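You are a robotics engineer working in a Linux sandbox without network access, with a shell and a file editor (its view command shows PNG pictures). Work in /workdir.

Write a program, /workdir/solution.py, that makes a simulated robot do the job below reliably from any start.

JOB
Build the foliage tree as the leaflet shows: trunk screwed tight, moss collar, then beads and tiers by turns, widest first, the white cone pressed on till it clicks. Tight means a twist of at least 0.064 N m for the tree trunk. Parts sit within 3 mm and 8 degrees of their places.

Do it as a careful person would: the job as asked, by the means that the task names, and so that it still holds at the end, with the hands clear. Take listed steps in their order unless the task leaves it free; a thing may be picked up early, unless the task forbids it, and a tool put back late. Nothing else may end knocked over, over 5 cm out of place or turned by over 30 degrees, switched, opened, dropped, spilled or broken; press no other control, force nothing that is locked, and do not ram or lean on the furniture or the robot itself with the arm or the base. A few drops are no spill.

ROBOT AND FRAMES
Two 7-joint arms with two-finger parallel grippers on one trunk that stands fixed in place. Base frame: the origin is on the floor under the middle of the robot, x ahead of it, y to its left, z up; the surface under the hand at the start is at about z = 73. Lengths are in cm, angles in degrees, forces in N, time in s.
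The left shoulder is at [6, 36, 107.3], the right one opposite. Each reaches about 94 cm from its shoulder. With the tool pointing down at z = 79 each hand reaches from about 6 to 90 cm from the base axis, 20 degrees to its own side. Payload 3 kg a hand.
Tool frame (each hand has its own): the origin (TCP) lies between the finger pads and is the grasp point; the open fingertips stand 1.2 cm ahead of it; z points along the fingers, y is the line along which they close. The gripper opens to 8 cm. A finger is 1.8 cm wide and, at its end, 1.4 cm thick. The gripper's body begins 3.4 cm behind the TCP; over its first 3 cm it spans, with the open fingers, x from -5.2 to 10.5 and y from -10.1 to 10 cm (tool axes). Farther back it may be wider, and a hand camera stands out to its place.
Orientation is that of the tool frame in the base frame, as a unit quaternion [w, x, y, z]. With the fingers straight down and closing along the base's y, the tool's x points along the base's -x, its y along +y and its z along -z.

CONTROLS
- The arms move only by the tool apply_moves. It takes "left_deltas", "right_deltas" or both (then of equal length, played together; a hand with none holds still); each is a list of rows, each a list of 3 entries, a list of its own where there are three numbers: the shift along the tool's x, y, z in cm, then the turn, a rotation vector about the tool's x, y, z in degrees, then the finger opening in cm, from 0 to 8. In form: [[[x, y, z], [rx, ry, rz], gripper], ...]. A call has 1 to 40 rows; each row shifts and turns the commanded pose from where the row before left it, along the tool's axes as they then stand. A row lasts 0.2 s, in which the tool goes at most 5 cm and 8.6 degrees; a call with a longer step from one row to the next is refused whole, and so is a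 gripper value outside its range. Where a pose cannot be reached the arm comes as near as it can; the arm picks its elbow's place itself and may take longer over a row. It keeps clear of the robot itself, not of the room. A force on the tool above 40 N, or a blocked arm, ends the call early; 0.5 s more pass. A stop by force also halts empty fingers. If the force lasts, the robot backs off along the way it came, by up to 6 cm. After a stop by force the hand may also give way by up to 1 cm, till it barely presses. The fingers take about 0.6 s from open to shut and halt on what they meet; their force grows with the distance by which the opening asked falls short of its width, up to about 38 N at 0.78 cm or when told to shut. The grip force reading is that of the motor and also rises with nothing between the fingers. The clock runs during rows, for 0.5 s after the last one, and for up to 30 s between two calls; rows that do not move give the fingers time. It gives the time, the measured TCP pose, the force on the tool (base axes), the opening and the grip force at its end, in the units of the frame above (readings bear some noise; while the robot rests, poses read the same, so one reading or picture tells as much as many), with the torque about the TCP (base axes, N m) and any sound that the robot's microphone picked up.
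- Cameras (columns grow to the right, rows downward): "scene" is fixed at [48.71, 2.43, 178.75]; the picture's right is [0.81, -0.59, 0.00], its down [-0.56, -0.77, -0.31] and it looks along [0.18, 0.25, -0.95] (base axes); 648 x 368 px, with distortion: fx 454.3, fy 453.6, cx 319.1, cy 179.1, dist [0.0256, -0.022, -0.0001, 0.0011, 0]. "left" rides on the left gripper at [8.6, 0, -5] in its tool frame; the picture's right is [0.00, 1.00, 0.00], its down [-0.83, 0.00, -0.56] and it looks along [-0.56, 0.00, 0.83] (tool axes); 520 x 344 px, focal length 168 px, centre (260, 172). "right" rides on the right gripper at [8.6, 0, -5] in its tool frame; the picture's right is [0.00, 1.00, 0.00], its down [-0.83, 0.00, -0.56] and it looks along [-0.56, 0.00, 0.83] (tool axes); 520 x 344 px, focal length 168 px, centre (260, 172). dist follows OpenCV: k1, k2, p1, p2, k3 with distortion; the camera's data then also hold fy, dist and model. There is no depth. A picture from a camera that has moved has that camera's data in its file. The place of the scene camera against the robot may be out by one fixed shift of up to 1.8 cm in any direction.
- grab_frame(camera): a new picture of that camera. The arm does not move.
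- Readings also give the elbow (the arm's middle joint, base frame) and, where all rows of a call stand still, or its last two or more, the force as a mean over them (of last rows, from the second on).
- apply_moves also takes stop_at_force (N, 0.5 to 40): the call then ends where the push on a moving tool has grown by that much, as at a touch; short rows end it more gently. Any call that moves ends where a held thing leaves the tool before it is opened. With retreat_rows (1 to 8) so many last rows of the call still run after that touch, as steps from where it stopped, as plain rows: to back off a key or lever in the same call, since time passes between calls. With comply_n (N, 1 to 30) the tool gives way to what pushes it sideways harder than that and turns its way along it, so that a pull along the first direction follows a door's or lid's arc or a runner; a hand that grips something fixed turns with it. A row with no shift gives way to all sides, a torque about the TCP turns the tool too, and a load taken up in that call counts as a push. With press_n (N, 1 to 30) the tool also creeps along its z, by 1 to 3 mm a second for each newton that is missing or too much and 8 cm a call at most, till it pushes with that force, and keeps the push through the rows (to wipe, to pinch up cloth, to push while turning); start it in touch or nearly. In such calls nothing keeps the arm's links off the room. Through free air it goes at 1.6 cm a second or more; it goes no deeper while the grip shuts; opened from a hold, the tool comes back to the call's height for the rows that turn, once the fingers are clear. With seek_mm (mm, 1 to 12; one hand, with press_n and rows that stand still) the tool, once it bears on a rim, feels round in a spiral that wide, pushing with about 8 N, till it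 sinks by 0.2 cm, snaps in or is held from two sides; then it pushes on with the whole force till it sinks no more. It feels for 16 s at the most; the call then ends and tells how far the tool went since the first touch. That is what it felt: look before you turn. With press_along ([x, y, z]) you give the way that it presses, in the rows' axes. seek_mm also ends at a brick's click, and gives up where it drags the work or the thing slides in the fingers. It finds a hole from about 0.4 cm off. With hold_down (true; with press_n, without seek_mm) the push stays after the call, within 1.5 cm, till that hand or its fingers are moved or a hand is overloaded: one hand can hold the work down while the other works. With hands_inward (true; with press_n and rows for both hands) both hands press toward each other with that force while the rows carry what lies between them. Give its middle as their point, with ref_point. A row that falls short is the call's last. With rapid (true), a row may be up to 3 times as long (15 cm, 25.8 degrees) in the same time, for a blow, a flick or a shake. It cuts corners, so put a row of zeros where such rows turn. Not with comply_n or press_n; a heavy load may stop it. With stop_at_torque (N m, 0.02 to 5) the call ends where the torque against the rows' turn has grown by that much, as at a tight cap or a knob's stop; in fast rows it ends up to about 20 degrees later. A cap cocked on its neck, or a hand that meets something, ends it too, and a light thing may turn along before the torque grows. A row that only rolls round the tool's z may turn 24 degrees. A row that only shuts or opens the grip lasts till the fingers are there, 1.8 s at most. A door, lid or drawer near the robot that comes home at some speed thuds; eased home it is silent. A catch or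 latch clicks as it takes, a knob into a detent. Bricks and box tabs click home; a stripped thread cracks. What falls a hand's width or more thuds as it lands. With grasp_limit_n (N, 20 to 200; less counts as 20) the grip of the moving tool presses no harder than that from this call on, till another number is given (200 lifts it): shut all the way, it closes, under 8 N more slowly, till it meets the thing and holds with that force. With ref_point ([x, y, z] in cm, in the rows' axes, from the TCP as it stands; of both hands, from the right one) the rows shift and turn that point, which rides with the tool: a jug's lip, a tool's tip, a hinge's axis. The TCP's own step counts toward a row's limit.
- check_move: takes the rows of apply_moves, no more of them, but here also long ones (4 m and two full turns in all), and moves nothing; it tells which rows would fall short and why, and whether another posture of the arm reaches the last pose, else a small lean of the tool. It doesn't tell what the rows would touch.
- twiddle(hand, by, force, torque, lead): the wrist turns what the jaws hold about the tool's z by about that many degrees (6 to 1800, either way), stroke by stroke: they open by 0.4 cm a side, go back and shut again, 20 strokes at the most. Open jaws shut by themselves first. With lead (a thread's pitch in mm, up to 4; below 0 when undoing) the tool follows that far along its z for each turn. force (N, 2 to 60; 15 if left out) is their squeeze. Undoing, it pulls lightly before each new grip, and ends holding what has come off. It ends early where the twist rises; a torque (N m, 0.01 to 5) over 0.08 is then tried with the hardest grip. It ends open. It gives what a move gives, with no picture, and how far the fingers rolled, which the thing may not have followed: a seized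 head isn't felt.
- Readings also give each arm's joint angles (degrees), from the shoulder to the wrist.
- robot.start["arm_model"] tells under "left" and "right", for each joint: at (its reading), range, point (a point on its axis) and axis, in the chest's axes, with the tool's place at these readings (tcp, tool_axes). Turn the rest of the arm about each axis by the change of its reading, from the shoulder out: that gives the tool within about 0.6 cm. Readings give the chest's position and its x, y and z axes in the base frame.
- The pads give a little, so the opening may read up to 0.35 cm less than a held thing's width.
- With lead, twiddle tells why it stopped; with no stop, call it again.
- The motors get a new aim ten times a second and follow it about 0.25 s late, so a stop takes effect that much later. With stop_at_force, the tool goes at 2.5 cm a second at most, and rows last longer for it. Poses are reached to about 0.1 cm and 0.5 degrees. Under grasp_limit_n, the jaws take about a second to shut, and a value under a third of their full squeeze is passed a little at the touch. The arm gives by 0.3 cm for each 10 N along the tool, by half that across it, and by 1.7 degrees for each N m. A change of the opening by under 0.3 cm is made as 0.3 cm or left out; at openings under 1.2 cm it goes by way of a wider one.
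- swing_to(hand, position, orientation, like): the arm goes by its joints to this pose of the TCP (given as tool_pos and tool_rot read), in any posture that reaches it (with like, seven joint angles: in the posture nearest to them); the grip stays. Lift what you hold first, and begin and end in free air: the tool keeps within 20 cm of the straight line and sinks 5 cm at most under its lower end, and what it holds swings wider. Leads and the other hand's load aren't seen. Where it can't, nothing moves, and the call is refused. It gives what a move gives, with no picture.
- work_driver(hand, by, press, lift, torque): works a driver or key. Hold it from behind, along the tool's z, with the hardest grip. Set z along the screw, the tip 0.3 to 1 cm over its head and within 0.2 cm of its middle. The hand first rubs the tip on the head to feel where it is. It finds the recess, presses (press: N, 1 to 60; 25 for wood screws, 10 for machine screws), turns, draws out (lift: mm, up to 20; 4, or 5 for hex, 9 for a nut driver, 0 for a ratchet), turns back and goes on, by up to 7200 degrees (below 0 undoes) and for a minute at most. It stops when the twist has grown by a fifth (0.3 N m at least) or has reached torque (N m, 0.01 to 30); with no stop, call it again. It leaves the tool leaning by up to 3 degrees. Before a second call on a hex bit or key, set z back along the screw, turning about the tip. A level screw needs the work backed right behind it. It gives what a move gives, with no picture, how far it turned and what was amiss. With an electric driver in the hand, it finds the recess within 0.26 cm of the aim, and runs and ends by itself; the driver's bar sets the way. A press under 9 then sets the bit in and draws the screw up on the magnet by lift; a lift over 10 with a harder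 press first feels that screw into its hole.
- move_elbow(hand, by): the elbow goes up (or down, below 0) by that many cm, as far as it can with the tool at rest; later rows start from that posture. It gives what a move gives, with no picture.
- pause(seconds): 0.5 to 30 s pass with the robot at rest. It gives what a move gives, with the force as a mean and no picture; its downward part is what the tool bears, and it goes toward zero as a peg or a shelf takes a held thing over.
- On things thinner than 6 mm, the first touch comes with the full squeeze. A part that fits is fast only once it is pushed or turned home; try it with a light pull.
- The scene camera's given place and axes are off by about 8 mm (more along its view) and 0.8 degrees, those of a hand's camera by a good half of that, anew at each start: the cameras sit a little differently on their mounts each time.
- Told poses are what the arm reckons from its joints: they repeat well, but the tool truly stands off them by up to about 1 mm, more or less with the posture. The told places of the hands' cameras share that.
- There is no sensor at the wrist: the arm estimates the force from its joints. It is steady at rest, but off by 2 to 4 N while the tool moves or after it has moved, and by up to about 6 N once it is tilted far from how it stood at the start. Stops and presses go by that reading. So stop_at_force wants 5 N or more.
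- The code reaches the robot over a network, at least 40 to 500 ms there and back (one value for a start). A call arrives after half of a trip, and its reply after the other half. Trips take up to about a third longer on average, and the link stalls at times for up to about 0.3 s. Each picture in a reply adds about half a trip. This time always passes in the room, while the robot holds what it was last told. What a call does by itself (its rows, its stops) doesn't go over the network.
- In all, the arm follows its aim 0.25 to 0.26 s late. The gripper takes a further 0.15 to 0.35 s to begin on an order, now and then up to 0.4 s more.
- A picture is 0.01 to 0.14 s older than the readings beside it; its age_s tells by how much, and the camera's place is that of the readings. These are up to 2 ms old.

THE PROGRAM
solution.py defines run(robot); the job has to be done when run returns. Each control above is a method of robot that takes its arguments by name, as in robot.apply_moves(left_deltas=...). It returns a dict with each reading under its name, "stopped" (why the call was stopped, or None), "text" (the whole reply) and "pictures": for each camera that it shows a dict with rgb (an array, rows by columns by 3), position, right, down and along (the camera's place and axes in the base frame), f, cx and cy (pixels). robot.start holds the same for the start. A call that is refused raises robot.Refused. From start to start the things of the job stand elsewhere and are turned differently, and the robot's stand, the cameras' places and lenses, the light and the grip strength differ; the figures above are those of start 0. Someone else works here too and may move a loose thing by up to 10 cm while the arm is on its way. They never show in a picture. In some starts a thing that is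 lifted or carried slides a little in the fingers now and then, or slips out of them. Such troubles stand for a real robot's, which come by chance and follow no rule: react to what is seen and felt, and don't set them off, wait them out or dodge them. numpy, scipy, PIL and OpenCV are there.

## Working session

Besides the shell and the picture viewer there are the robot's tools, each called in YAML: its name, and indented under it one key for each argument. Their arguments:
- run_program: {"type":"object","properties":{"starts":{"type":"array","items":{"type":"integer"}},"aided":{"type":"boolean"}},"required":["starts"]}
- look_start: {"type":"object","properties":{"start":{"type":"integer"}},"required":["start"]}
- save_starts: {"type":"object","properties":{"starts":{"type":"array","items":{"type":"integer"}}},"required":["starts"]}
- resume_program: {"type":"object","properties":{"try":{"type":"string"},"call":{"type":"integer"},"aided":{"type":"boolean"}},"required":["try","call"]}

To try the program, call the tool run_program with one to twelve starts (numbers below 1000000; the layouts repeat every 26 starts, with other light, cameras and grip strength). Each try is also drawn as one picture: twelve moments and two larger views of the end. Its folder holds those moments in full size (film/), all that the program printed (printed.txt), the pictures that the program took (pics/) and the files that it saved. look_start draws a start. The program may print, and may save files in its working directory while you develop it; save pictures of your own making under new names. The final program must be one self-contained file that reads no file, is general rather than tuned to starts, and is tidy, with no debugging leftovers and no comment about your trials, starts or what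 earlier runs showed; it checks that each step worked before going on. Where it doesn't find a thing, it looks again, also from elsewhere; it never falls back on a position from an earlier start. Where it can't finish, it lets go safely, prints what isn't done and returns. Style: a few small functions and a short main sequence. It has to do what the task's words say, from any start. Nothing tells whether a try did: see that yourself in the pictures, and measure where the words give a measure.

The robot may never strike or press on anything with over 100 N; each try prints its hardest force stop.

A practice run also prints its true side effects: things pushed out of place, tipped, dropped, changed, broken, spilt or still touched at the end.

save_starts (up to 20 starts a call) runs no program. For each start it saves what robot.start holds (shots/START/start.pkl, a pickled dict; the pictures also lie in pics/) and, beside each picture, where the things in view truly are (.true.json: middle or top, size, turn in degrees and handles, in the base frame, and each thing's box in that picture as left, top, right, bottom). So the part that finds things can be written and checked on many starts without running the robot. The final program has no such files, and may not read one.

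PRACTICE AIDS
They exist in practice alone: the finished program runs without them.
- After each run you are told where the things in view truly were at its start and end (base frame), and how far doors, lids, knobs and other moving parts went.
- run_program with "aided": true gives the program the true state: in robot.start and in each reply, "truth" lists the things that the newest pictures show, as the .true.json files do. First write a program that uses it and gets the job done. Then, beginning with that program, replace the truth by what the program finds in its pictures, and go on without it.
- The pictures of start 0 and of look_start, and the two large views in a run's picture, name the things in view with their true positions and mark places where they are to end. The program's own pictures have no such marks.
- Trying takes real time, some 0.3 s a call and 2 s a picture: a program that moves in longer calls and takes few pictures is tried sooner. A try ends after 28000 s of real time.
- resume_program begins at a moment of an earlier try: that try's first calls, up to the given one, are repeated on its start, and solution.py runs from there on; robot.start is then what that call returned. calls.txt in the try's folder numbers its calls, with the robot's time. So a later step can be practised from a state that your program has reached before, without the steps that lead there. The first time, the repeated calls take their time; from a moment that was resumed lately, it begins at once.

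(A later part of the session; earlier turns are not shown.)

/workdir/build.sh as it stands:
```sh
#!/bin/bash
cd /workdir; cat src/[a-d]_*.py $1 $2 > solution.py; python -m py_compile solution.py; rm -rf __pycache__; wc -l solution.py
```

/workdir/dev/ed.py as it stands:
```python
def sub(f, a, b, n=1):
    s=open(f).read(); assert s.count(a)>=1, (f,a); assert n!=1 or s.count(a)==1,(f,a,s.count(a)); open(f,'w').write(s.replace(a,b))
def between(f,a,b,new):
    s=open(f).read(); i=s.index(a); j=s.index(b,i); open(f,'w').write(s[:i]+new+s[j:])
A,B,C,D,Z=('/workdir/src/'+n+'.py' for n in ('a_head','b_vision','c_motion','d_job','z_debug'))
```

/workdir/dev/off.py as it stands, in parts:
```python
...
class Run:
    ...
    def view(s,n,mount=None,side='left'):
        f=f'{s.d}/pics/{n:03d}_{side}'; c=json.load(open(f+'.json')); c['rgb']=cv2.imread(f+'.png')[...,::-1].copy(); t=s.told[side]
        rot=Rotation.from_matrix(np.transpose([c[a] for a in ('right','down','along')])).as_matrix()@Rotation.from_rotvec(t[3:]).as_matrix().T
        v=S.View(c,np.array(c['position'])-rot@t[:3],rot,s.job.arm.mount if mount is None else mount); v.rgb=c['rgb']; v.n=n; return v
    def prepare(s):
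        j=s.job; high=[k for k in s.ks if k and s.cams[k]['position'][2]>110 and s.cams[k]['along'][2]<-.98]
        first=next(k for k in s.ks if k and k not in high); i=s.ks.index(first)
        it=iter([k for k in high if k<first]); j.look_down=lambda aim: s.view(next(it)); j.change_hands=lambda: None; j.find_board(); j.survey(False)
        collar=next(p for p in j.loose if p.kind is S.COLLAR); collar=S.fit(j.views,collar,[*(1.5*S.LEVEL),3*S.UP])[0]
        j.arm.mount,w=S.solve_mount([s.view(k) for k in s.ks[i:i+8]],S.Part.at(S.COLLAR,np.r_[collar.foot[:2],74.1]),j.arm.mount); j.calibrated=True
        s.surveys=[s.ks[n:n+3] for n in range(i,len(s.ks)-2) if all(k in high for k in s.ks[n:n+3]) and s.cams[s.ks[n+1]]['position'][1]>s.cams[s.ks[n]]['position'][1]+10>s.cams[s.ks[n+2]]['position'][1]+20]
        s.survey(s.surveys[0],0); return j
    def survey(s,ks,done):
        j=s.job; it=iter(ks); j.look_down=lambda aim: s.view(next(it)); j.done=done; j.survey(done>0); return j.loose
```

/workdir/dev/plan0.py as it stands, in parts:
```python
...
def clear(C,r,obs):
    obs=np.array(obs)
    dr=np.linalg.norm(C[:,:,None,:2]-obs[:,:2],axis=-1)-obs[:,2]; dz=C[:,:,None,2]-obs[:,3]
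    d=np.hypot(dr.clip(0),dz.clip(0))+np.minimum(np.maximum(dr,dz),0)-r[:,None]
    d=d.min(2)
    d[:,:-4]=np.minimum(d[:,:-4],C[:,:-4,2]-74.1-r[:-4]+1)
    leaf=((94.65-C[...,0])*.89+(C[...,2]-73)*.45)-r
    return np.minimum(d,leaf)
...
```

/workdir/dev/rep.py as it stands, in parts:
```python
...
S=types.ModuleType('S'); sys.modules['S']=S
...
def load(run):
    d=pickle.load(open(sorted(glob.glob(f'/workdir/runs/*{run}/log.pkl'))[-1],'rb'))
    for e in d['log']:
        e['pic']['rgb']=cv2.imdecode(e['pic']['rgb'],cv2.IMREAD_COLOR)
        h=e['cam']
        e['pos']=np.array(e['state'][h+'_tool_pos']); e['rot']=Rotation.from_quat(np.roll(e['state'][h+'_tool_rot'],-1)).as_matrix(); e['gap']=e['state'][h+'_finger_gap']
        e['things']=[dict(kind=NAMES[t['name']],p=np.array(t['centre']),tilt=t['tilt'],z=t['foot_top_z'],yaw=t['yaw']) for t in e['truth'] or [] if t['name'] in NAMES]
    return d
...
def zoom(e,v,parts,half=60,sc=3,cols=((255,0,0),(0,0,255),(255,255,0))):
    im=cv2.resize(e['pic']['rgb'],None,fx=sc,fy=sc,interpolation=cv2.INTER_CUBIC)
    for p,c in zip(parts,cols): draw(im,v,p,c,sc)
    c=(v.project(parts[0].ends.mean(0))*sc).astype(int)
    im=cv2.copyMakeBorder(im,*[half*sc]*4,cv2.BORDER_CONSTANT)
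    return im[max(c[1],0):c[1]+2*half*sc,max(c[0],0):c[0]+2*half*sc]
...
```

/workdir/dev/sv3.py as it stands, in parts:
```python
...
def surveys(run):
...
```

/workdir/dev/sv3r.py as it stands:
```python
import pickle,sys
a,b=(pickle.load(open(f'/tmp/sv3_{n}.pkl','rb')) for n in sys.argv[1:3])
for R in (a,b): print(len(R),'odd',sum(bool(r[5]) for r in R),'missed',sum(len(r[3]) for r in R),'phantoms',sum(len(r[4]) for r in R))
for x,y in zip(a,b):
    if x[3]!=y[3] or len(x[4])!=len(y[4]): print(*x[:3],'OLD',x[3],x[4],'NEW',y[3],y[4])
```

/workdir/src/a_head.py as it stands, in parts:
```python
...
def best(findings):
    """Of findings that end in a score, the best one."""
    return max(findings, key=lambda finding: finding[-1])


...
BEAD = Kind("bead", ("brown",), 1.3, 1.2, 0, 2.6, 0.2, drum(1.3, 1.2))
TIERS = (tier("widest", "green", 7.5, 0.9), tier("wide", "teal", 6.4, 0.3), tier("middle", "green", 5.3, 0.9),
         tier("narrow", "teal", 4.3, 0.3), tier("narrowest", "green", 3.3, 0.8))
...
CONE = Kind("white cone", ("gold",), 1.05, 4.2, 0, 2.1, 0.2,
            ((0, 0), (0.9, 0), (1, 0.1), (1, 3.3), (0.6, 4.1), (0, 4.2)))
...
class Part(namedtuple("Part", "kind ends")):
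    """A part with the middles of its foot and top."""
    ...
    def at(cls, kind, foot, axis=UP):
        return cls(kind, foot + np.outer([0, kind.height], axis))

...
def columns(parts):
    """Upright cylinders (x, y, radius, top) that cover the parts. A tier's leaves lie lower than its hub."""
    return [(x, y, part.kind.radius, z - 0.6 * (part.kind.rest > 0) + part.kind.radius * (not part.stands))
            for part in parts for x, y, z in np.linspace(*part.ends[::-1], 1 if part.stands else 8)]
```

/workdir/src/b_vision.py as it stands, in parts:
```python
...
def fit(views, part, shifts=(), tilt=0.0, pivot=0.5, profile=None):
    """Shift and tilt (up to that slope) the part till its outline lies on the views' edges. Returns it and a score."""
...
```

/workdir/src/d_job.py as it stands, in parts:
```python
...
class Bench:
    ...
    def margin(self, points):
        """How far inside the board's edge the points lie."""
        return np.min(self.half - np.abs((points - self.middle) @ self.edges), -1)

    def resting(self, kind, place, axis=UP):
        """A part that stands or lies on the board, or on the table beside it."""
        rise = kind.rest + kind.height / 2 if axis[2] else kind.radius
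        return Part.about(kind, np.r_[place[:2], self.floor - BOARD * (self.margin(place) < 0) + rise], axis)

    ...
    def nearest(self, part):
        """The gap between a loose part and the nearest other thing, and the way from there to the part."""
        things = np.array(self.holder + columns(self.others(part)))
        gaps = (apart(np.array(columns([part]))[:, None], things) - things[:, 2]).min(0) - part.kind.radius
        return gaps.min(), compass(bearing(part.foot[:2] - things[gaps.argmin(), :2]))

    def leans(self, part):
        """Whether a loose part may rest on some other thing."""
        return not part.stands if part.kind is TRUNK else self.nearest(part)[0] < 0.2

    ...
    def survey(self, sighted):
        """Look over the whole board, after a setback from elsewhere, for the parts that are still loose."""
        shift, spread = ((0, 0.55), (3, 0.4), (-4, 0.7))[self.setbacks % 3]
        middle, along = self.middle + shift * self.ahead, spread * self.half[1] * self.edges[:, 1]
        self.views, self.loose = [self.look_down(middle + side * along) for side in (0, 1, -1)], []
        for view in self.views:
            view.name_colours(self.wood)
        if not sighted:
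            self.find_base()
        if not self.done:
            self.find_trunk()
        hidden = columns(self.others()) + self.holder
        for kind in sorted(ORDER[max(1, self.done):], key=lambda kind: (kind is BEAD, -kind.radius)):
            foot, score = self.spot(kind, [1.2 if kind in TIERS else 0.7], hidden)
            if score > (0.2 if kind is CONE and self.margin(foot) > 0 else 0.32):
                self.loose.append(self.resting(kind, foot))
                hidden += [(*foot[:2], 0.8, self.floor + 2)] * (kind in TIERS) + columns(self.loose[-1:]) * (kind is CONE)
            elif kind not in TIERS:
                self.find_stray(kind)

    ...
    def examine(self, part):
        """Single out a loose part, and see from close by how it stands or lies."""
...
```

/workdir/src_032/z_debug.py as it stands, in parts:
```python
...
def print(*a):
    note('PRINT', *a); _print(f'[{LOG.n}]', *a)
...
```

```bash
cd /workdir/dev; python - <<'E'
import pickle
for r in pickle.load(open('/tmp/sv3_new.pkl','rb')):
    if r[3] or r[4]: print(*r[:5])
E
cat > t67.py <<'E'
from off import *
for name in sys.argv[1:]:
    r=Run(name); j=r.prepare(); j.base=np.array([67.7,27.45]); sp=j.spot; out=[]
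    def spot(k,*a,**kw):
        x=sp(k,*a,**kw); out.append(f'{k.name[:4]}({x[0][0]:.0f},{x[0][1]:.0f}):{x[1]:.2f}'); return x
    j.spot=spot; j.find_stray=lambda k: None
    for ks in r.surveys[5:]:
        out.clear(); r.survey(ks,2); print(name,ks[0],*[o for o in out if o[:4] in('bead','whit')])
E
python t67.py 032_start324 032_start326 026_start314
```

```text
018_start115 45 0 [] [('trunk', 67.7, 27.5, 78.4)]
018_start119 39 0 [('white cone', 55.8, -6.3, 74.0, 95)] []
018_start119 46 0 [('white cone', 55.8, -6.3, 74.0, 95)] [('trunk', 67.7, 27.6, 78.4)]
018_start119 53 1 [('white cone', 55.8, -6.3, 74.0, 95)] []
018_start119 61 2 [('white cone', 55.8, -6.3, 74.0, 95)] []
018_start4 51 0 [] [('trunk', 67.5, 27.5, 78.4)]
018_start5 46 0 [] [('trunk', 67.6, 27.5, 78.5)]
022_start219 158 12 [('white cone', 73.0, 17.8, 75.1, 90)] []
022_start226 39 0 [] [('trunk', 67.6, 27.5, 78.4)]
022_start5 82 0 [] [('trunk', 67.7, 27.4, 78.4)]
023_start249 89 3 [('bead', 70.3, 34.7, 74.7, 0)] []
023_start249 97 3 [('bead', 70.3, 34.7, 74.7, 0)] []
023_start249 104 3 [('bead', 70.3, 34.7, 74.7, 0)] []
023_start249 111 3 [('bead', 70.3, 34.7, 74.7, 0)] []
023_start249 118 3 [('bead', 70.3, 34.7, 74.7, 0)] []
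023_start249 126 3 [('bead', 70.3, 34.7, 74.7, 0)] []
023_start249 133 3 [('bead', 70.3, 34.7, 74.7, 0)] []
023_start249 140 3 [('bead', 70.3, 34.7, 74.7, 0)] []
023_start249 169 3 [('bead', 70.3, 34.7, 74.7, 0)] []
023_start249 176 3 [('bead', 70.3, 34.7, 74.7, 0)] []
023_start249 183 3 [('bead', 70.3, 34.7, 74.7, 0)] []
023_start249 191 3 [('bead', 70.3, 34.7, 74.7, 0)] []
024_start253 70 3 [('widest tier', 56.9, 45.4, 74.3, 174)] []
024_start253 75 3 [('widest tier', 56.9, 45.4, 74.3, 174)] [('widest tier', 60.4, 43.8, 75.1)]
024_start253 83 3 [('widest tier', 56.9, 45.4, 74.3, 174)] []
024_start253 90 3 [('widest tier', 56.9, 45.4, 74.3, 174)] []
024_start253 141 3 [('widest tier', 56.3, 45.5, 74.2, 177)] []
024_start253 146 3 [('widest tier', 56.3, 45.5, 74.2, 177)] []
024_start253 151 3 [('widest tier', 56.3, 45.5, 74.2, 177)] []
024_start253 159 3 [('widest tier', 56.3, 45.5, 74.2, 177)] []
024_start254 106 4 [('bead', 56.3, 27.5, 73.6, 0)] []
024_start254 130 6 [('bead', 56.2, 31.4, 73.6, 0), ('bead', 56.3, 27.5, 73.6, 0)] []
024_start254 138 6 [('bead', 56.2, 31.4, 73.6, 0), ('bead', 56.3, 27.5, 73.6, 0)] [('bead', 67.2, 21.0, 75.2)]
024_start254 146 7 [('bead', 56.2, 31.4, 73.6, 0)] []
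024_start254 154 8 [('bead', 56.2, 31.4, 73.6, 0), ('bead', 56.3, 27.5, 73.6, 0)] []
032_start324 267 whit(70,58):0.54 bead(70,9):0.98 bead(79,33):0.95 bead(65,3):0.93 bead(72,3):0.93 bead(68,-3):0.87
032_start324 320 whit(69,58):0.51 bead(70,9):0.97 bead(80,33):0.95 bead(72,3):0.93 bead(65,3):0.92 bead(68,-3):0.88
032_start324 371 whit(70,58):0.53 bead(70,9):0.97 bead(72,3):0.92 bead(65,3):0.92 bead(68,-3):0.89 bead(66,1):0.16
032_start324 427 whit(70,58):0.54 bead(70,9):0.98 bead(72,3):0.94 bead(65,3):0.92 bead(68,-3):0.87 bead(66,1):0.17
032_start324 493 whit(70,58):0.51 bead(70,9):0.97 bead(72,3):0.93 bead(68,-3):0.89 bead(69,-5):0.15 bead(69,-5):0.15
032_start324 545 whit(70,58):0.54 bead(70,9):0.97 bead(72,3):0.95 bead(68,-3):0.87 bead(69,-5):0.20 bead(69,-5):0.20
032_start324 601 whit(70,58):0.52 bead(70,9):0.98 bead(68,-3):0.88 bead(69,-5):0.15 bead(69,-5):0.15 bead(69,-5):0.15
032_start324 650 whit(69,58):0.51 bead(70,9):0.97 bead(68,-3):0.88 bead(69,-5):0.15 bead(69,-5):0.15 bead(69,-5):0.15
032_start324 700 whit(70,58):0.53 bead(70,9):0.98 bead(64,21):0.09 bead(64,21):0.09 bead(64,21):0.09 bead(64,21):0.09
032_start324 749 whit(69,58):0.53 bead(70,9):0.91 bead(70,47):0.09 bead(70,47):0.09 bead(70,47):0.09 bead(70,47):0.09
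032_start324 785 whit(70,58):0.53 bead(70,9):0.96 bead(70,47):0.16 bead(70,47):0.16 bead(70,47):0.16 bead(70,47):0.16
032_start324 825 whit(69,58):0.36 bead(70,9):0.97 bead(53,-7):0.15 bead(53,-7):0.15 bead(53,-7):0.15 bead(53,-7):0.15
032_start324 852 whit(70,58):0.54 bead(70,9):0.93 bead(68,47):0.10 bead(68,47):0.10 bead(68,47):0.10 bead(68,47):0.10
032_start324 888 whit(70,58):0.53 bead(70,9):0.97 bead(69,47):0.20 bead(69,47):0.20 bead(69,47):0.20 bead(69,47):0.20
032_start324 937 whit(69,58):0.52 bead(70,47):0.10 bead(70,47):0.10 bead(70,47):0.10 bead(70,47):0.10 bead(70,47):0.10
032_start324 986 whit(70,58):0.52 bead(64,21):0.09 bead(64,21):0.09 bead(64,21):0.09 bead(64,21):0.09 bead(64,21):0.09
032_start326 268 whit(69,59):0.58 bead(70,9):0.98 bead(66,4):0.97 bead(80,33):0.96 bead(72,3):0.95 bead(69,-3):0.94
032_start326 319 whit(69,59):0.55 bead(70,9):0.98 bead(80,33):0.96 bead(66,4):0.96 bead(72,3):0.95 bead(69,-3):0.94
032_start326 372 whit(69,59):0.56 bead(70,9):0.98 bead(66,4):0.96 bead(72,3):0.95 bead(69,-3):0.93 bead(69,48):0.10
032_start326 409 whit(69,59):0.64 bead(70,9):0.98 bead(66,4):0.97 bead(69,-3):0.96 bead(72,3):0.96 bead(70,48):0.22
032_start326 462 whit(69,59):0.57 bead(70,9):0.98 bead(66,4):0.96 bead(72,3):0.95 bead(69,-3):0.94 bead(67,21):0.17
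032_start326 514 whit(69,59):0.59 bead(72,3):0.95 bead(66,4):0.94 bead(69,-3):0.94 bead(70,47):0.15 bead(70,47):0.15
032_start326 563 whit(69,59):0.57 bead(66,4):0.97 bead(72,3):0.95 bead(69,-3):0.94 bead(67,20):0.38 bead(69,48):0.15
032_start326 613 whit(69,59):0.56 bead(72,3):0.96 bead(69,-3):0.94 bead(67,20):0.39 bead(70,48):0.13 bead(70,48):0.13
032_start326 664 whit(69,59):0.57 bead(72,3):0.95 bead(69,-3):0.94 bead(66,20):0.29 bead(66,20):0.29 bead(66,20):0.29
032_start326 716 whit(69,59):0.59 bead(69,-3):0.94 bead(66,20):0.32 bead(66,20):0.32 bead(66,20):0.32 bead(66,20):0.32
032_start326 767 whit(69,59):0.57 bead(69,-3):0.94 bead(67,20):0.21 bead(67,20):0.21 bead(67,20):0.21 bead(67,20):0.21
032_start326 829 whit(69,59):0.57 bead(66,19):0.22 bead(66,19):0.22 bead(66,19):0.22 bead(66,19):0.22 bead(66,19):0.22
032_start326 878 whit(69,59):0.58 bead(67,20):0.30 bead(67,20):0.30 bead(67,20):0.30 bead(67,20):0.30 bead(67,20):0.30
026_start314 255 whit(68,58):0.51 bead(70,9):0.98 bead(80,33):0.94 bead(65,6):0.93 bead(68,-3):0.93 bead(72,3):0.93
026_start314 292 whit(68,58):0.50 bead(70,9):0.98 bead(80,33):0.94 bead(65,6):0.94 bead(68,-3):0.93 bead(72,3):0.93
026_start314 343 whit(68,58):0.50 bead(70,9):0.97 bead(80,33):0.94 bead(68,-3):0.94 bead(65,6):0.94 bead(72,3):0.93
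026_start314 393 whit(68,58):0.50 bead(70,9):0.97 bead(68,-3):0.94 bead(65,6):0.93 bead(72,3):0.93 bead(68,21):0.24
026_start314 445 whit(68,58):0.49 bead(70,9):0.98 bead(72,3):0.94 bead(65,6):0.94 bead(68,-3):0.93 bead(70,47):0.20
026_start314 499 whit(68,58):0.51 bead(72,3):0.94 bead(68,-3):0.93 bead(65,6):0.93 bead(70,47):0.23 bead(70,47):0.23
026_start314 553 whit(68,58):0.53 bead(72,3):0.96 bead(65,6):0.94 bead(68,-3):0.94 bead(67,19):0.36 bead(70,47):0.16
026_start314 607 whit(68,58):0.57 bead(72,3):0.96 bead(68,-3):0.94 bead(68,20):0.50 bead(70,47):0.33 bead(71,48):0.12
026_start314 659 whit(68,58):0.53 bead(68,-3):0.94 bead(67,19):0.27 bead(67,19):0.27 bead(67,19):0.27 bead(67,19):0.27
026_start314 710 whit(68,58):0.54 bead(68,-3):0.93 bead(67,20):0.32 bead(67,20):0.32 bead(67,20):0.32 bead(67,20):0.32
026_start314 750 whit(68,58):0.57 bead(68,-3):0.94 bead(70,47):0.39 bead(68,19):0.27 bead(68,19):0.27 bead(68,19):0.27
026_start314 806 whit(68,58):0.40 bead(68,-3):0.96 bead(67,19):0.33 bead(70,47):0.19 bead(70,47):0.19 bead(70,47):0.19
026_start314 839 whit(68,58):0.53 bead(67,-3):0.92 bead(67,20):0.43 bead(70,47):0.23 bead(70,47):0.23 bead(70,47):0.23
026_start314 873 whit(68,58):0.53 bead(68,-3):0.93 bead(70,47):0.37 bead(67,20):0.26 bead(67,20):0.26 bead(67,20):0.26
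026_start314 913 whit(68,58):0.42 bead(68,-3):0.96 bead(68,20):0.28 bead(68,20):0.28 bead(68,20):0.28 bead(68,20):0.28
026_start314 966 whit(68,58):0.49 bead(70,47):0.20 bead(70,47):0.20 bead(70,47):0.20 bead(70,47):0.20 bead(70,47):0.20
026_start314 993 whit(68,58):0.54 bead(70,47):0.35 bead(68,20):0.25 bead(68,20):0.25 bead(68,20):0.25 bead(68,20):0.25
026_start314 1021 whit(68,58):0.41 bead(68,20):0.34 bead(69,47):0.17 bead(69,47):0.17 bead(69,47):0.17 bead(69,47):0.17
026_start314 1048 whit(68,58):0.52 bead(68,20):0.37 bead(70,47):0.19 bead(70,47):0.19 bead(70,47):0.19 bead(70,47):0.19
026_start314 1076 whit(68,58):0.58 bead(70,47):0.38 bead(68,20):0.30 bead(68,20):0.30 bead(68,20):0.30 bead(68,20):0.30
026_start314 1129 whit(68,58):0.56 bead(68,20):0.22 bead(68,20):0.22 bead(68,20):0.22 bead(68,20):0.22 bead(68,20):0.22
026_start314 1169 whit(68,58):0.59 bead(69,47):0.29 bead(69,47):0.29 bead(69,47):0.29 bead(69,47):0.29 bead(69,47):0.29
026_start314 1208 whit(68,58):0.41 bead(67,20):0.31 bead(67,20):0.31 bead(67,20):0.31 bead(67,20):0.31 bead(67,20):0.31
026_start314 1248 whit(68,58):0.51 bead(67,20):0.26 bead(67,20):0.26 bead(67,20):0.26 bead(67,20):0.26 bead(67,20):0.26
026_start314 1281 whit(68,58):0.55 bead(70,47):0.34 bead(68,20):0.23 bead(68,20):0.23 bead(68,20):0.23 bead(68,20):0.23
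026_start314 1317 whit(68,58):0.39 bead(67,20):0.56 bead(70,47):0.20 bead(70,47):0.20 bead(70,47):0.20 bead(70,47):0.20
026_start314 1356 whit(68,58):0.52 bead(67,20):0.30 bead(67,20):0.30 bead(67,20):0.30 bead(67,20):0.30 bead(67,20):0.30
026_start314 1396 whit(68,58):0.57 bead(69,47):0.33 bead(68,20):0.27 bead(68,20):0.27 bead(68,20):0.27 bead(68,20):0.27
026_start314 1431 whit(68,58):0.38 bead(67,19):0.29 bead(67,19):0.29 bead(67,19):0.29 bead(67,19):0.29 bead(67,19):0.29
026_start314 1471 whit(68,58):0.53 bead(67,20):0.23 bead(67,20):0.23 bead(67,20):0.23 bead(67,20):0.23 bead(67,20):0.23
026_start314 1501 whit(68,58):0.54 bead(68,20):0.38 bead(70,47):0.36 bead(68,47):0.10 bead(68,47):0.10 bead(68,47):0.10
026_start314 1541 whit(68,58):0.39 bead(67,20):0.45 bead(70,47):0.15 bead(70,47):0.15 bead(70,47):0.15 bead(70,47):0.15
026_start314 1574 whit(68,58):0.53 bead(67,20):0.36 bead(70,47):0.24 bead(70,47):0.24 bead(70,47):0.24 bead(70,47):0.24
026_start314 1614 whit(68,58):0.58 bead(67,19):0.37 bead(70,47):0.33 bead(72,48):0.11 bead(72,48):0.11 bead(72,48):0.11
026_start314 1653 whit(68,58):0.40 bead(67,20):0.26 bead(67,20):0.26 bead(67,20):0.26 bead(67,20):0.26 bead(67,20):0.26
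026_start314 1687 whit(68,58):0.53 bead(67,19):0.32 bead(70,47):0.23 bead(70,47):0.23 bead(70,47):0.23 bead(70,47):0.23
026_start314 1724 whit(68,58):0.53 bead(67,20):0.47 bead(70,47):0.36 bead(72,48):0.09 bead(72,48):0.09 bead(72,48):0.09
026_start314 1764 whit(68,58):0.40 bead(67,20):0.30 bead(67,20):0.30 bead(67,20):0.30 bead(67,20):0.30 bead(67,20):0.30
026_start314 1803 whit(68,58):0.51 bead(68,20):0.51 bead(70,47):0.18 bead(70,47):0.18 bead(70,47):0.18 bead(70,47):0.18
026_start314 1836 whit(68,58):0.51 bead(67,20):0.39 bead(70,47):0.35 bead(72,48):0.11 bead(72,48):0.11 bead(72,48):0.11
026_start314 1876 whit(68,58):0.43 bead(68,20):0.38 bead(70,47):0.22 bead(70,47):0.22 bead(70,47):0.22 bead(70,47):0.22
026_start314 1915 whit(68,58):0.53 bead(67,20):0.46 bead(70,47):0.17 bead(70,47):0.17 bead(70,47):0.17 bead(70,47):0.17
026_start314 1948 whit(68,58):0.55 bead(70,47):0.38 bead(67,20):0.23 bead(67,20):0.23 bead(67,20):0.23 bead(67,20):0.23
026_start314 1987 whit(68,58):0.36 bead(67,20):0.34 bead(70,47):0.15 bead(70,47):0.15 bead(70,47):0.15 bead(70,47):0.15
026_start314 2027 whit(68,58):0.54 bead(68,20):0.49 bead(70,47):0.15 bead(70,47):0.15 bead(70,47):0.15 bead(70,47):0.15
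026_start314 2057 whit(68,58):0.53 bead(70,47):0.34 bead(67,20):0.31 bead(67,20):0.31 bead(67,20):0.31 bead(67,20):0.31
026_start314 2099 whit(68,58):0.40 bead(67,20):0.38 bead(70,47):0.20 bead(70,47):0.20 bead(70,47):0.20 bead(70,47):0.20
026_start314 2132 whit(68,58):0.55 bead(68,20):0.53 bead(70,47):0.17 bead(70,47):0.17 bead(70,47):0.17 bead(70,47):0.17
026_start314 2171 whit(68,58):0.57 bead(68,20):0.34 bead(70,47):0.32 bead(70,47):0.32 bead(70,47):0.32 bead(70,47):0.32
026_start314 2203 whit(68,58):0.40 bead(67,20):0.32 bead(70,47):0.19 bead(70,47):0.19 bead(70,47):0.19 bead(70,47):0.19
026_start314 2243 whit(68,58):0.49 bead(67,20):0.49 bead(70,47):0.16 bead(70,47):0.16 bead(70,47):0.16 bead(70,47):0.16
```

```bash
cd /workdir; H=11 python dev/near.py 032_start326 82.7 58 76 100 500 12
```

```text
7
```

View /workdir/pics/v.png

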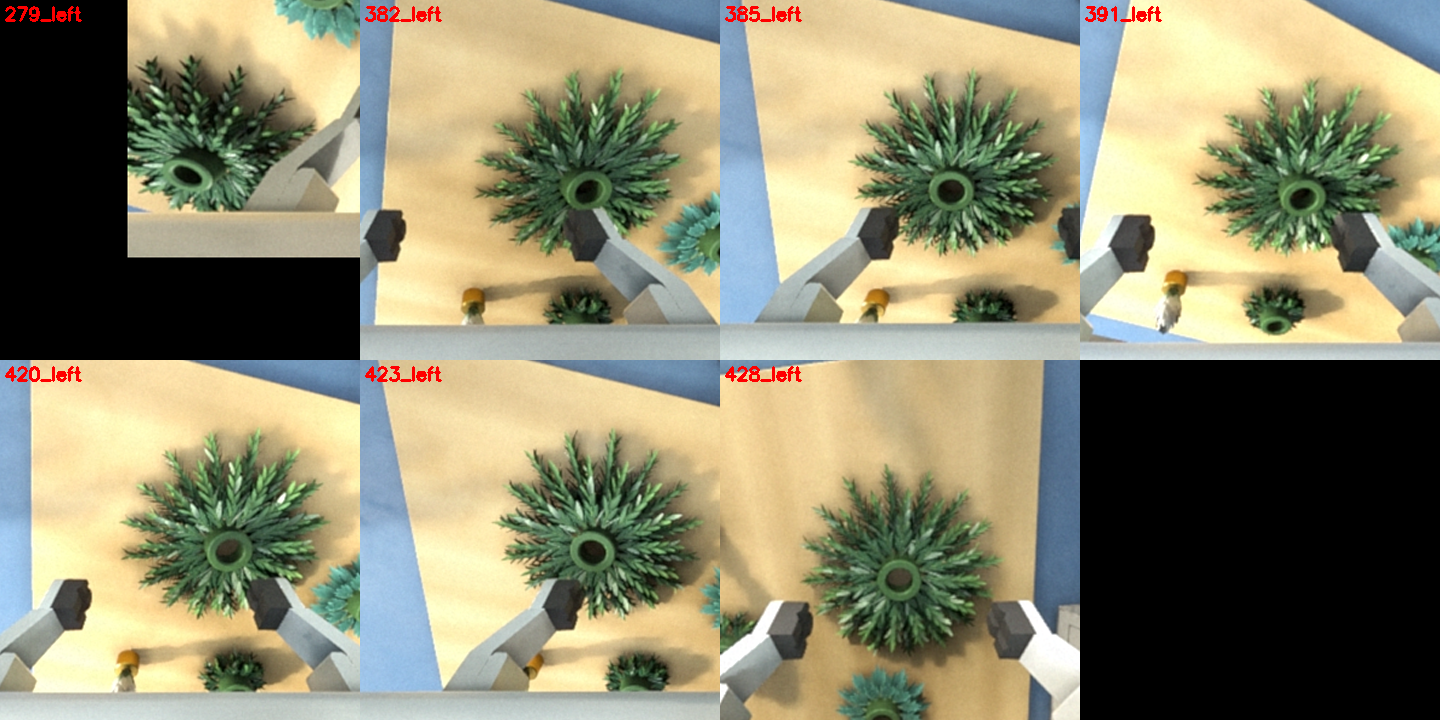

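```bash
cd /workdir/dev; python - <<'E'
from ed import *
sub(D,'''            if score > (0.2 if kind is CONE and self.margin(foot) > 0 else 0.32):
                self.loose.append(self.resting(kind, foot))
                hidden += [(*foot[:2], 0.8, self.floor + 2)] * (kind in TIERS) + columns(self.loose[-1:]) * (kind is CONE)
''','''            if score > (0.45 if kind is BEAD else 0.2 if kind is CONE and self.margin(foot) > 0 else 0.32):
                self.loose.append(self.resting(kind, foot))
                if kind in TIERS or kind is CONE:  # a tier's bore and the cone can look like beads
                    hidden += [(*foot[:2], 0.8, self.floor + 2)] if kind in TIERS else columns(self.loose[-1:])
''')
E
cat > t68.py <<'E'
from off import *
r=Run('032_start326'); j=r.prepare(); j.base=np.array([67.7,27.45])
for ks,close,top in (([372,375,378],(382,385),391),([409,412,415],(420,423),428)):
    ks=[s for s in r.surveys if s[0]==ks[0]][0]
    p=[p for p in r.survey(ks,3) if p.kind is S.TIERS[0]][0]; print('survey',p.foot, 'leans', j.leans(p), j.nearest(p)[0])
    it=[r.view(k) for k in close]; j.look_closely=lambda pt: it; f=j.examine(p); print(' examined',f.foot,f.axis, S.fit(it,p,1.2*S.LEVEL)[1])
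    g,s=S.fit([r.view(top)],f,0.8*S.LEVEL); print(' top',g.foot,s)
E
python t68.py; sed -n 385,404p ../runs/032_start326/calls.txt | tr '\n' ';'; export OMP_NUM_THREADS=1; python sv3.py new2;  python sv3r.py new new2 | cut -c1-330
```

```text
survey [82.04 57.37 75.  ] leans False 3.406906325745549
 examined [81.14 59.01 75.  ] [0. 0. 1.] 0.5762781
 top [81.78 59.92 75.  ] 0.6039059
survey [82.29 54.62 75.  ] leans False 0.8119982556294403
 examined [82.1  54.97 75.  ] [0. 0. 1.] 0.73171175
 top [82.11 54.98 75.  ] 0.7632936
385 947.0 s apply_moves;386 950.3 s swing_to;387 953.3 s apply_moves;388 954.6 s pause;389 955.9 s apply_moves;390 957.3 s pause;391 960.7 s apply_moves;392 962.0 s pause;393 963.0 s apply_moves;394 964.2 s apply_moves;395 965.5 s pause;396 971.7 s apply_moves;397 973.1 s apply_moves;398 974.2 s apply_moves;399 975.5 s apply_moves;400 980.5 s swing_to;401 983.7 s apply_moves;402 985.0 s pause;403 985.3 s grab_frame;404 989.4 s apply_moves;293 odd 118 missed 33 phantoms 8
293 odd 118 missed 33 phantoms 8
```

```bash
cd /workdir/dev; cat > t69.py <<'E'
from off import *
r=Run('032_start326'); j=r.prepare(); K=S.TIERS[0]; ims=[]
for k,g in ((375,(82.7,58)),(382,(82.7,58)),(385,(82.7,58)),(391,(82.7,58)),(412,(82.1,55)),(420,(82.1,55))):
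    k=min(r.ks,key=lambda x:abs(x-k)); v=r.view(k)
    fs=[S.fit([v],S.Part.at(K,np.r_[g[0]+dx,g[1]+dy,75.]),1.2*S.LEVEL) for dx in (-2,0,2) for dy in (-2,0,2)]
    f,s=S.best(fs); print(k,f.foot,round(s,2))
    e=dict(pic=dict(rgb=v.rgb)); ims.append(zoom(e,v,[f,S.Part.at(K,np.array([81.78,59.92,75]))],half=60,sc=4))
cv2.imwrite('/workdir/pics/v.png',np.vstack([np.hstack(ims[:3]),np.hstack(ims[3:])])[...,::-1])
E
python t69.py
```

```text
375 [82.52 58.03 75.  ] 0.75
382 [82.1  54.91 75.  ] 0.65
385 [82.05 55.01 75.  ] 0.77
391 [82.05 54.92 75.  ] 0.71
413 [82.14 55.09 75.  ] 0.73
420 [82.17 54.94 75.  ] 0.72
```

View /workdir/pics/v.png

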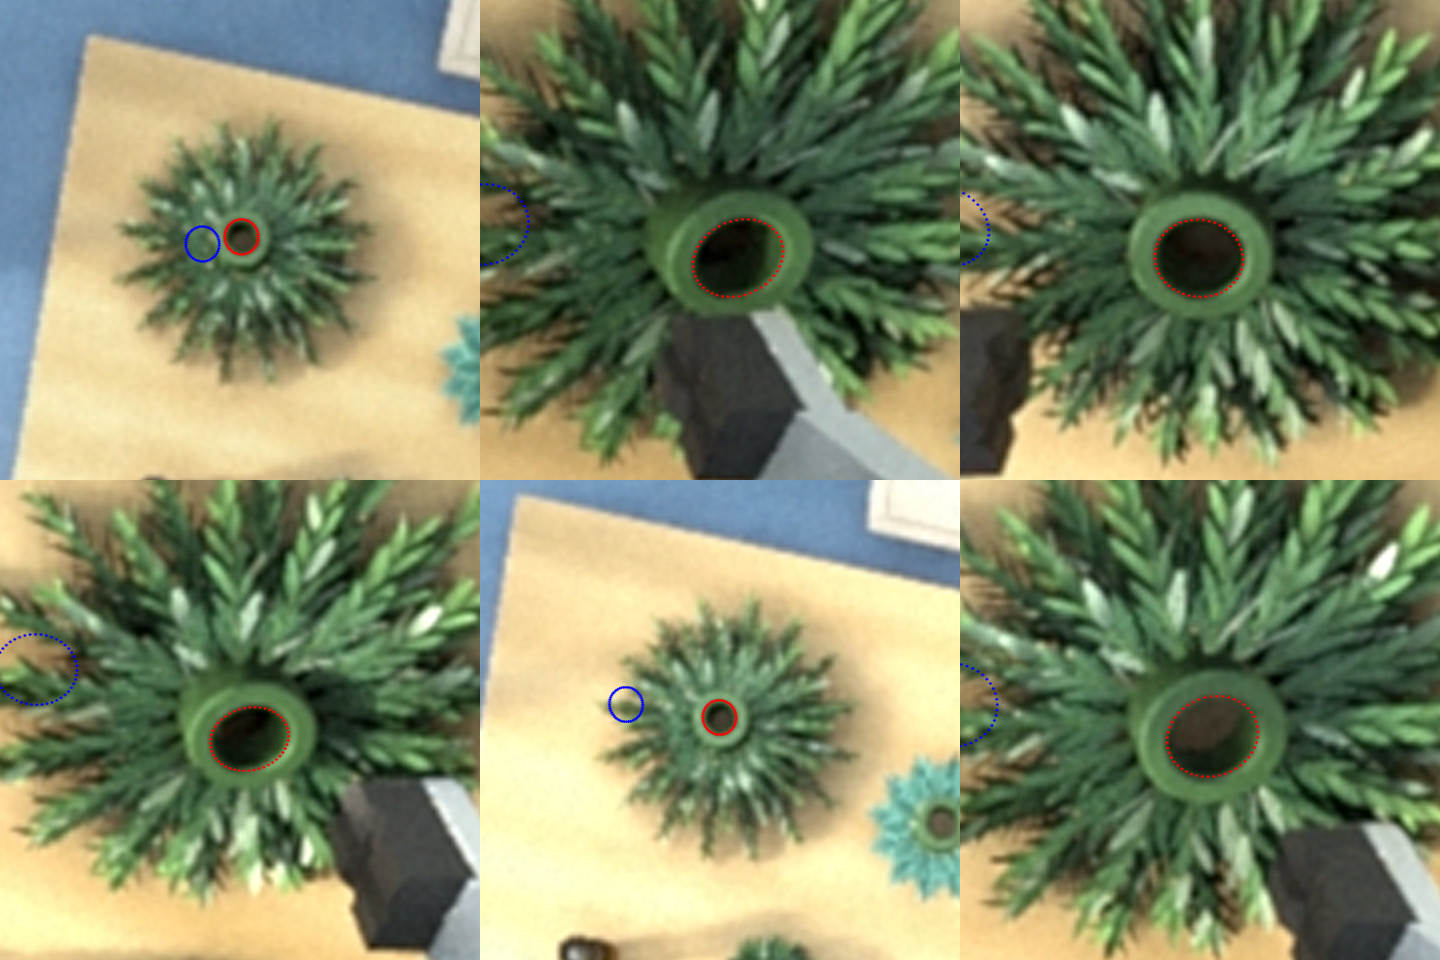

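```bash
cd /workdir; ./build.sh; awk 'length > 120' solution.py; diff solution_032.py solution.py; (cd dev; timeout 500 python mock.py 2>&1 | tail -3); rm -rf src_037; cp -r src src_037; cp solution.py solution_037.py
```

```text
1057 solution.py
80c80
< TRUNK = Kind("trunk", ("brown",), 0.8, 15.2, 0, 1.6, 11.4,
---
> TRUNK = Kind("trunk", ("brown", "shade"), 0.8, 15.2, 0, 1.6, 11.4,
135c135,136
< WOOD = np.array([-0.36, -0.28, 2.58])
---
> NAMES, WOOD = list(COLOURS), np.array([-0.36, -0.28, 2.58])
> LINES = [np.uint8(line) for line in (np.ones((1, 23)), np.ones((23, 1)), np.eye(17), np.eye(17)[::-1])]
172a174
>         """Give each pixel its nearest colour. A spot of shade that is darker than all round it is a brown thing."""
173a176,177
>         depth = np.min([cv2.morphologyEx(self.tone[..., 2], cv2.MORPH_BLACKHAT, line) for line in LINES], 0)
>         self.colour[(self.colour == NAMES.index("shade")) & (depth > 0.14)] = NAMES.index("brown")
176,177c180,181
<         """Where the colours show. In dull light plain brown looks much like shade."""
<         weights = [1 if name in colours else 0.35 * (name == "shade" and colours == ("brown",)) for name in COLOURS]
---
>         """Where the colours show. Shade, which dull brown looks like, counts only a little."""
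>         weights = [(name in colours) * (0.35 if name == "shade" else 1) for name in NAMES]
614c618
<         for kind in sorted(ORDER[max(1, self.done):], key=lambda kind: -kind.radius):
---
>         for kind in sorted(ORDER[max(1, self.done):], key=lambda kind: (kind is BEAD, -kind.radius)):
616c620
<             if score > (0.2 if kind is CONE and self.margin(foot) > 0 else 0.32):
---
>             if score > (0.45 if kind is BEAD else 0.2 if kind is CONE and self.margin(foot) > 0 else 0.32):
618c622,623
<                 hidden += [(*foot[:2], 0.8, self.floor + 2)] * (kind in TIERS)
---
>                 if kind in TIERS or kind is CONE:  # a tier's bore and the cone can look like beads
>                     hidden += [(*foot[:2], 0.8, self.floor + 2)] if kind in TIERS else columns(self.loose[-1:])
651c656
<         known = self.tree(self.done)[1:2] + [part for part in self.loose if part.kind in (kind, TRUNK)]
---
>         known = self.tree(self.done)[1:2] + [part for part in self.loose if part.kind in (kind, TRUNK, CONE)]
The tree is built.
828 ['moss collar', 'bead', 'widest tier', 'bead', 'wide tier', 'bead', 'middle tier', 'bead', 'narrow tier', 'bead', 'narrowest tier', 'white cone'] True 13.133133540239612 31.637204885482788
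```

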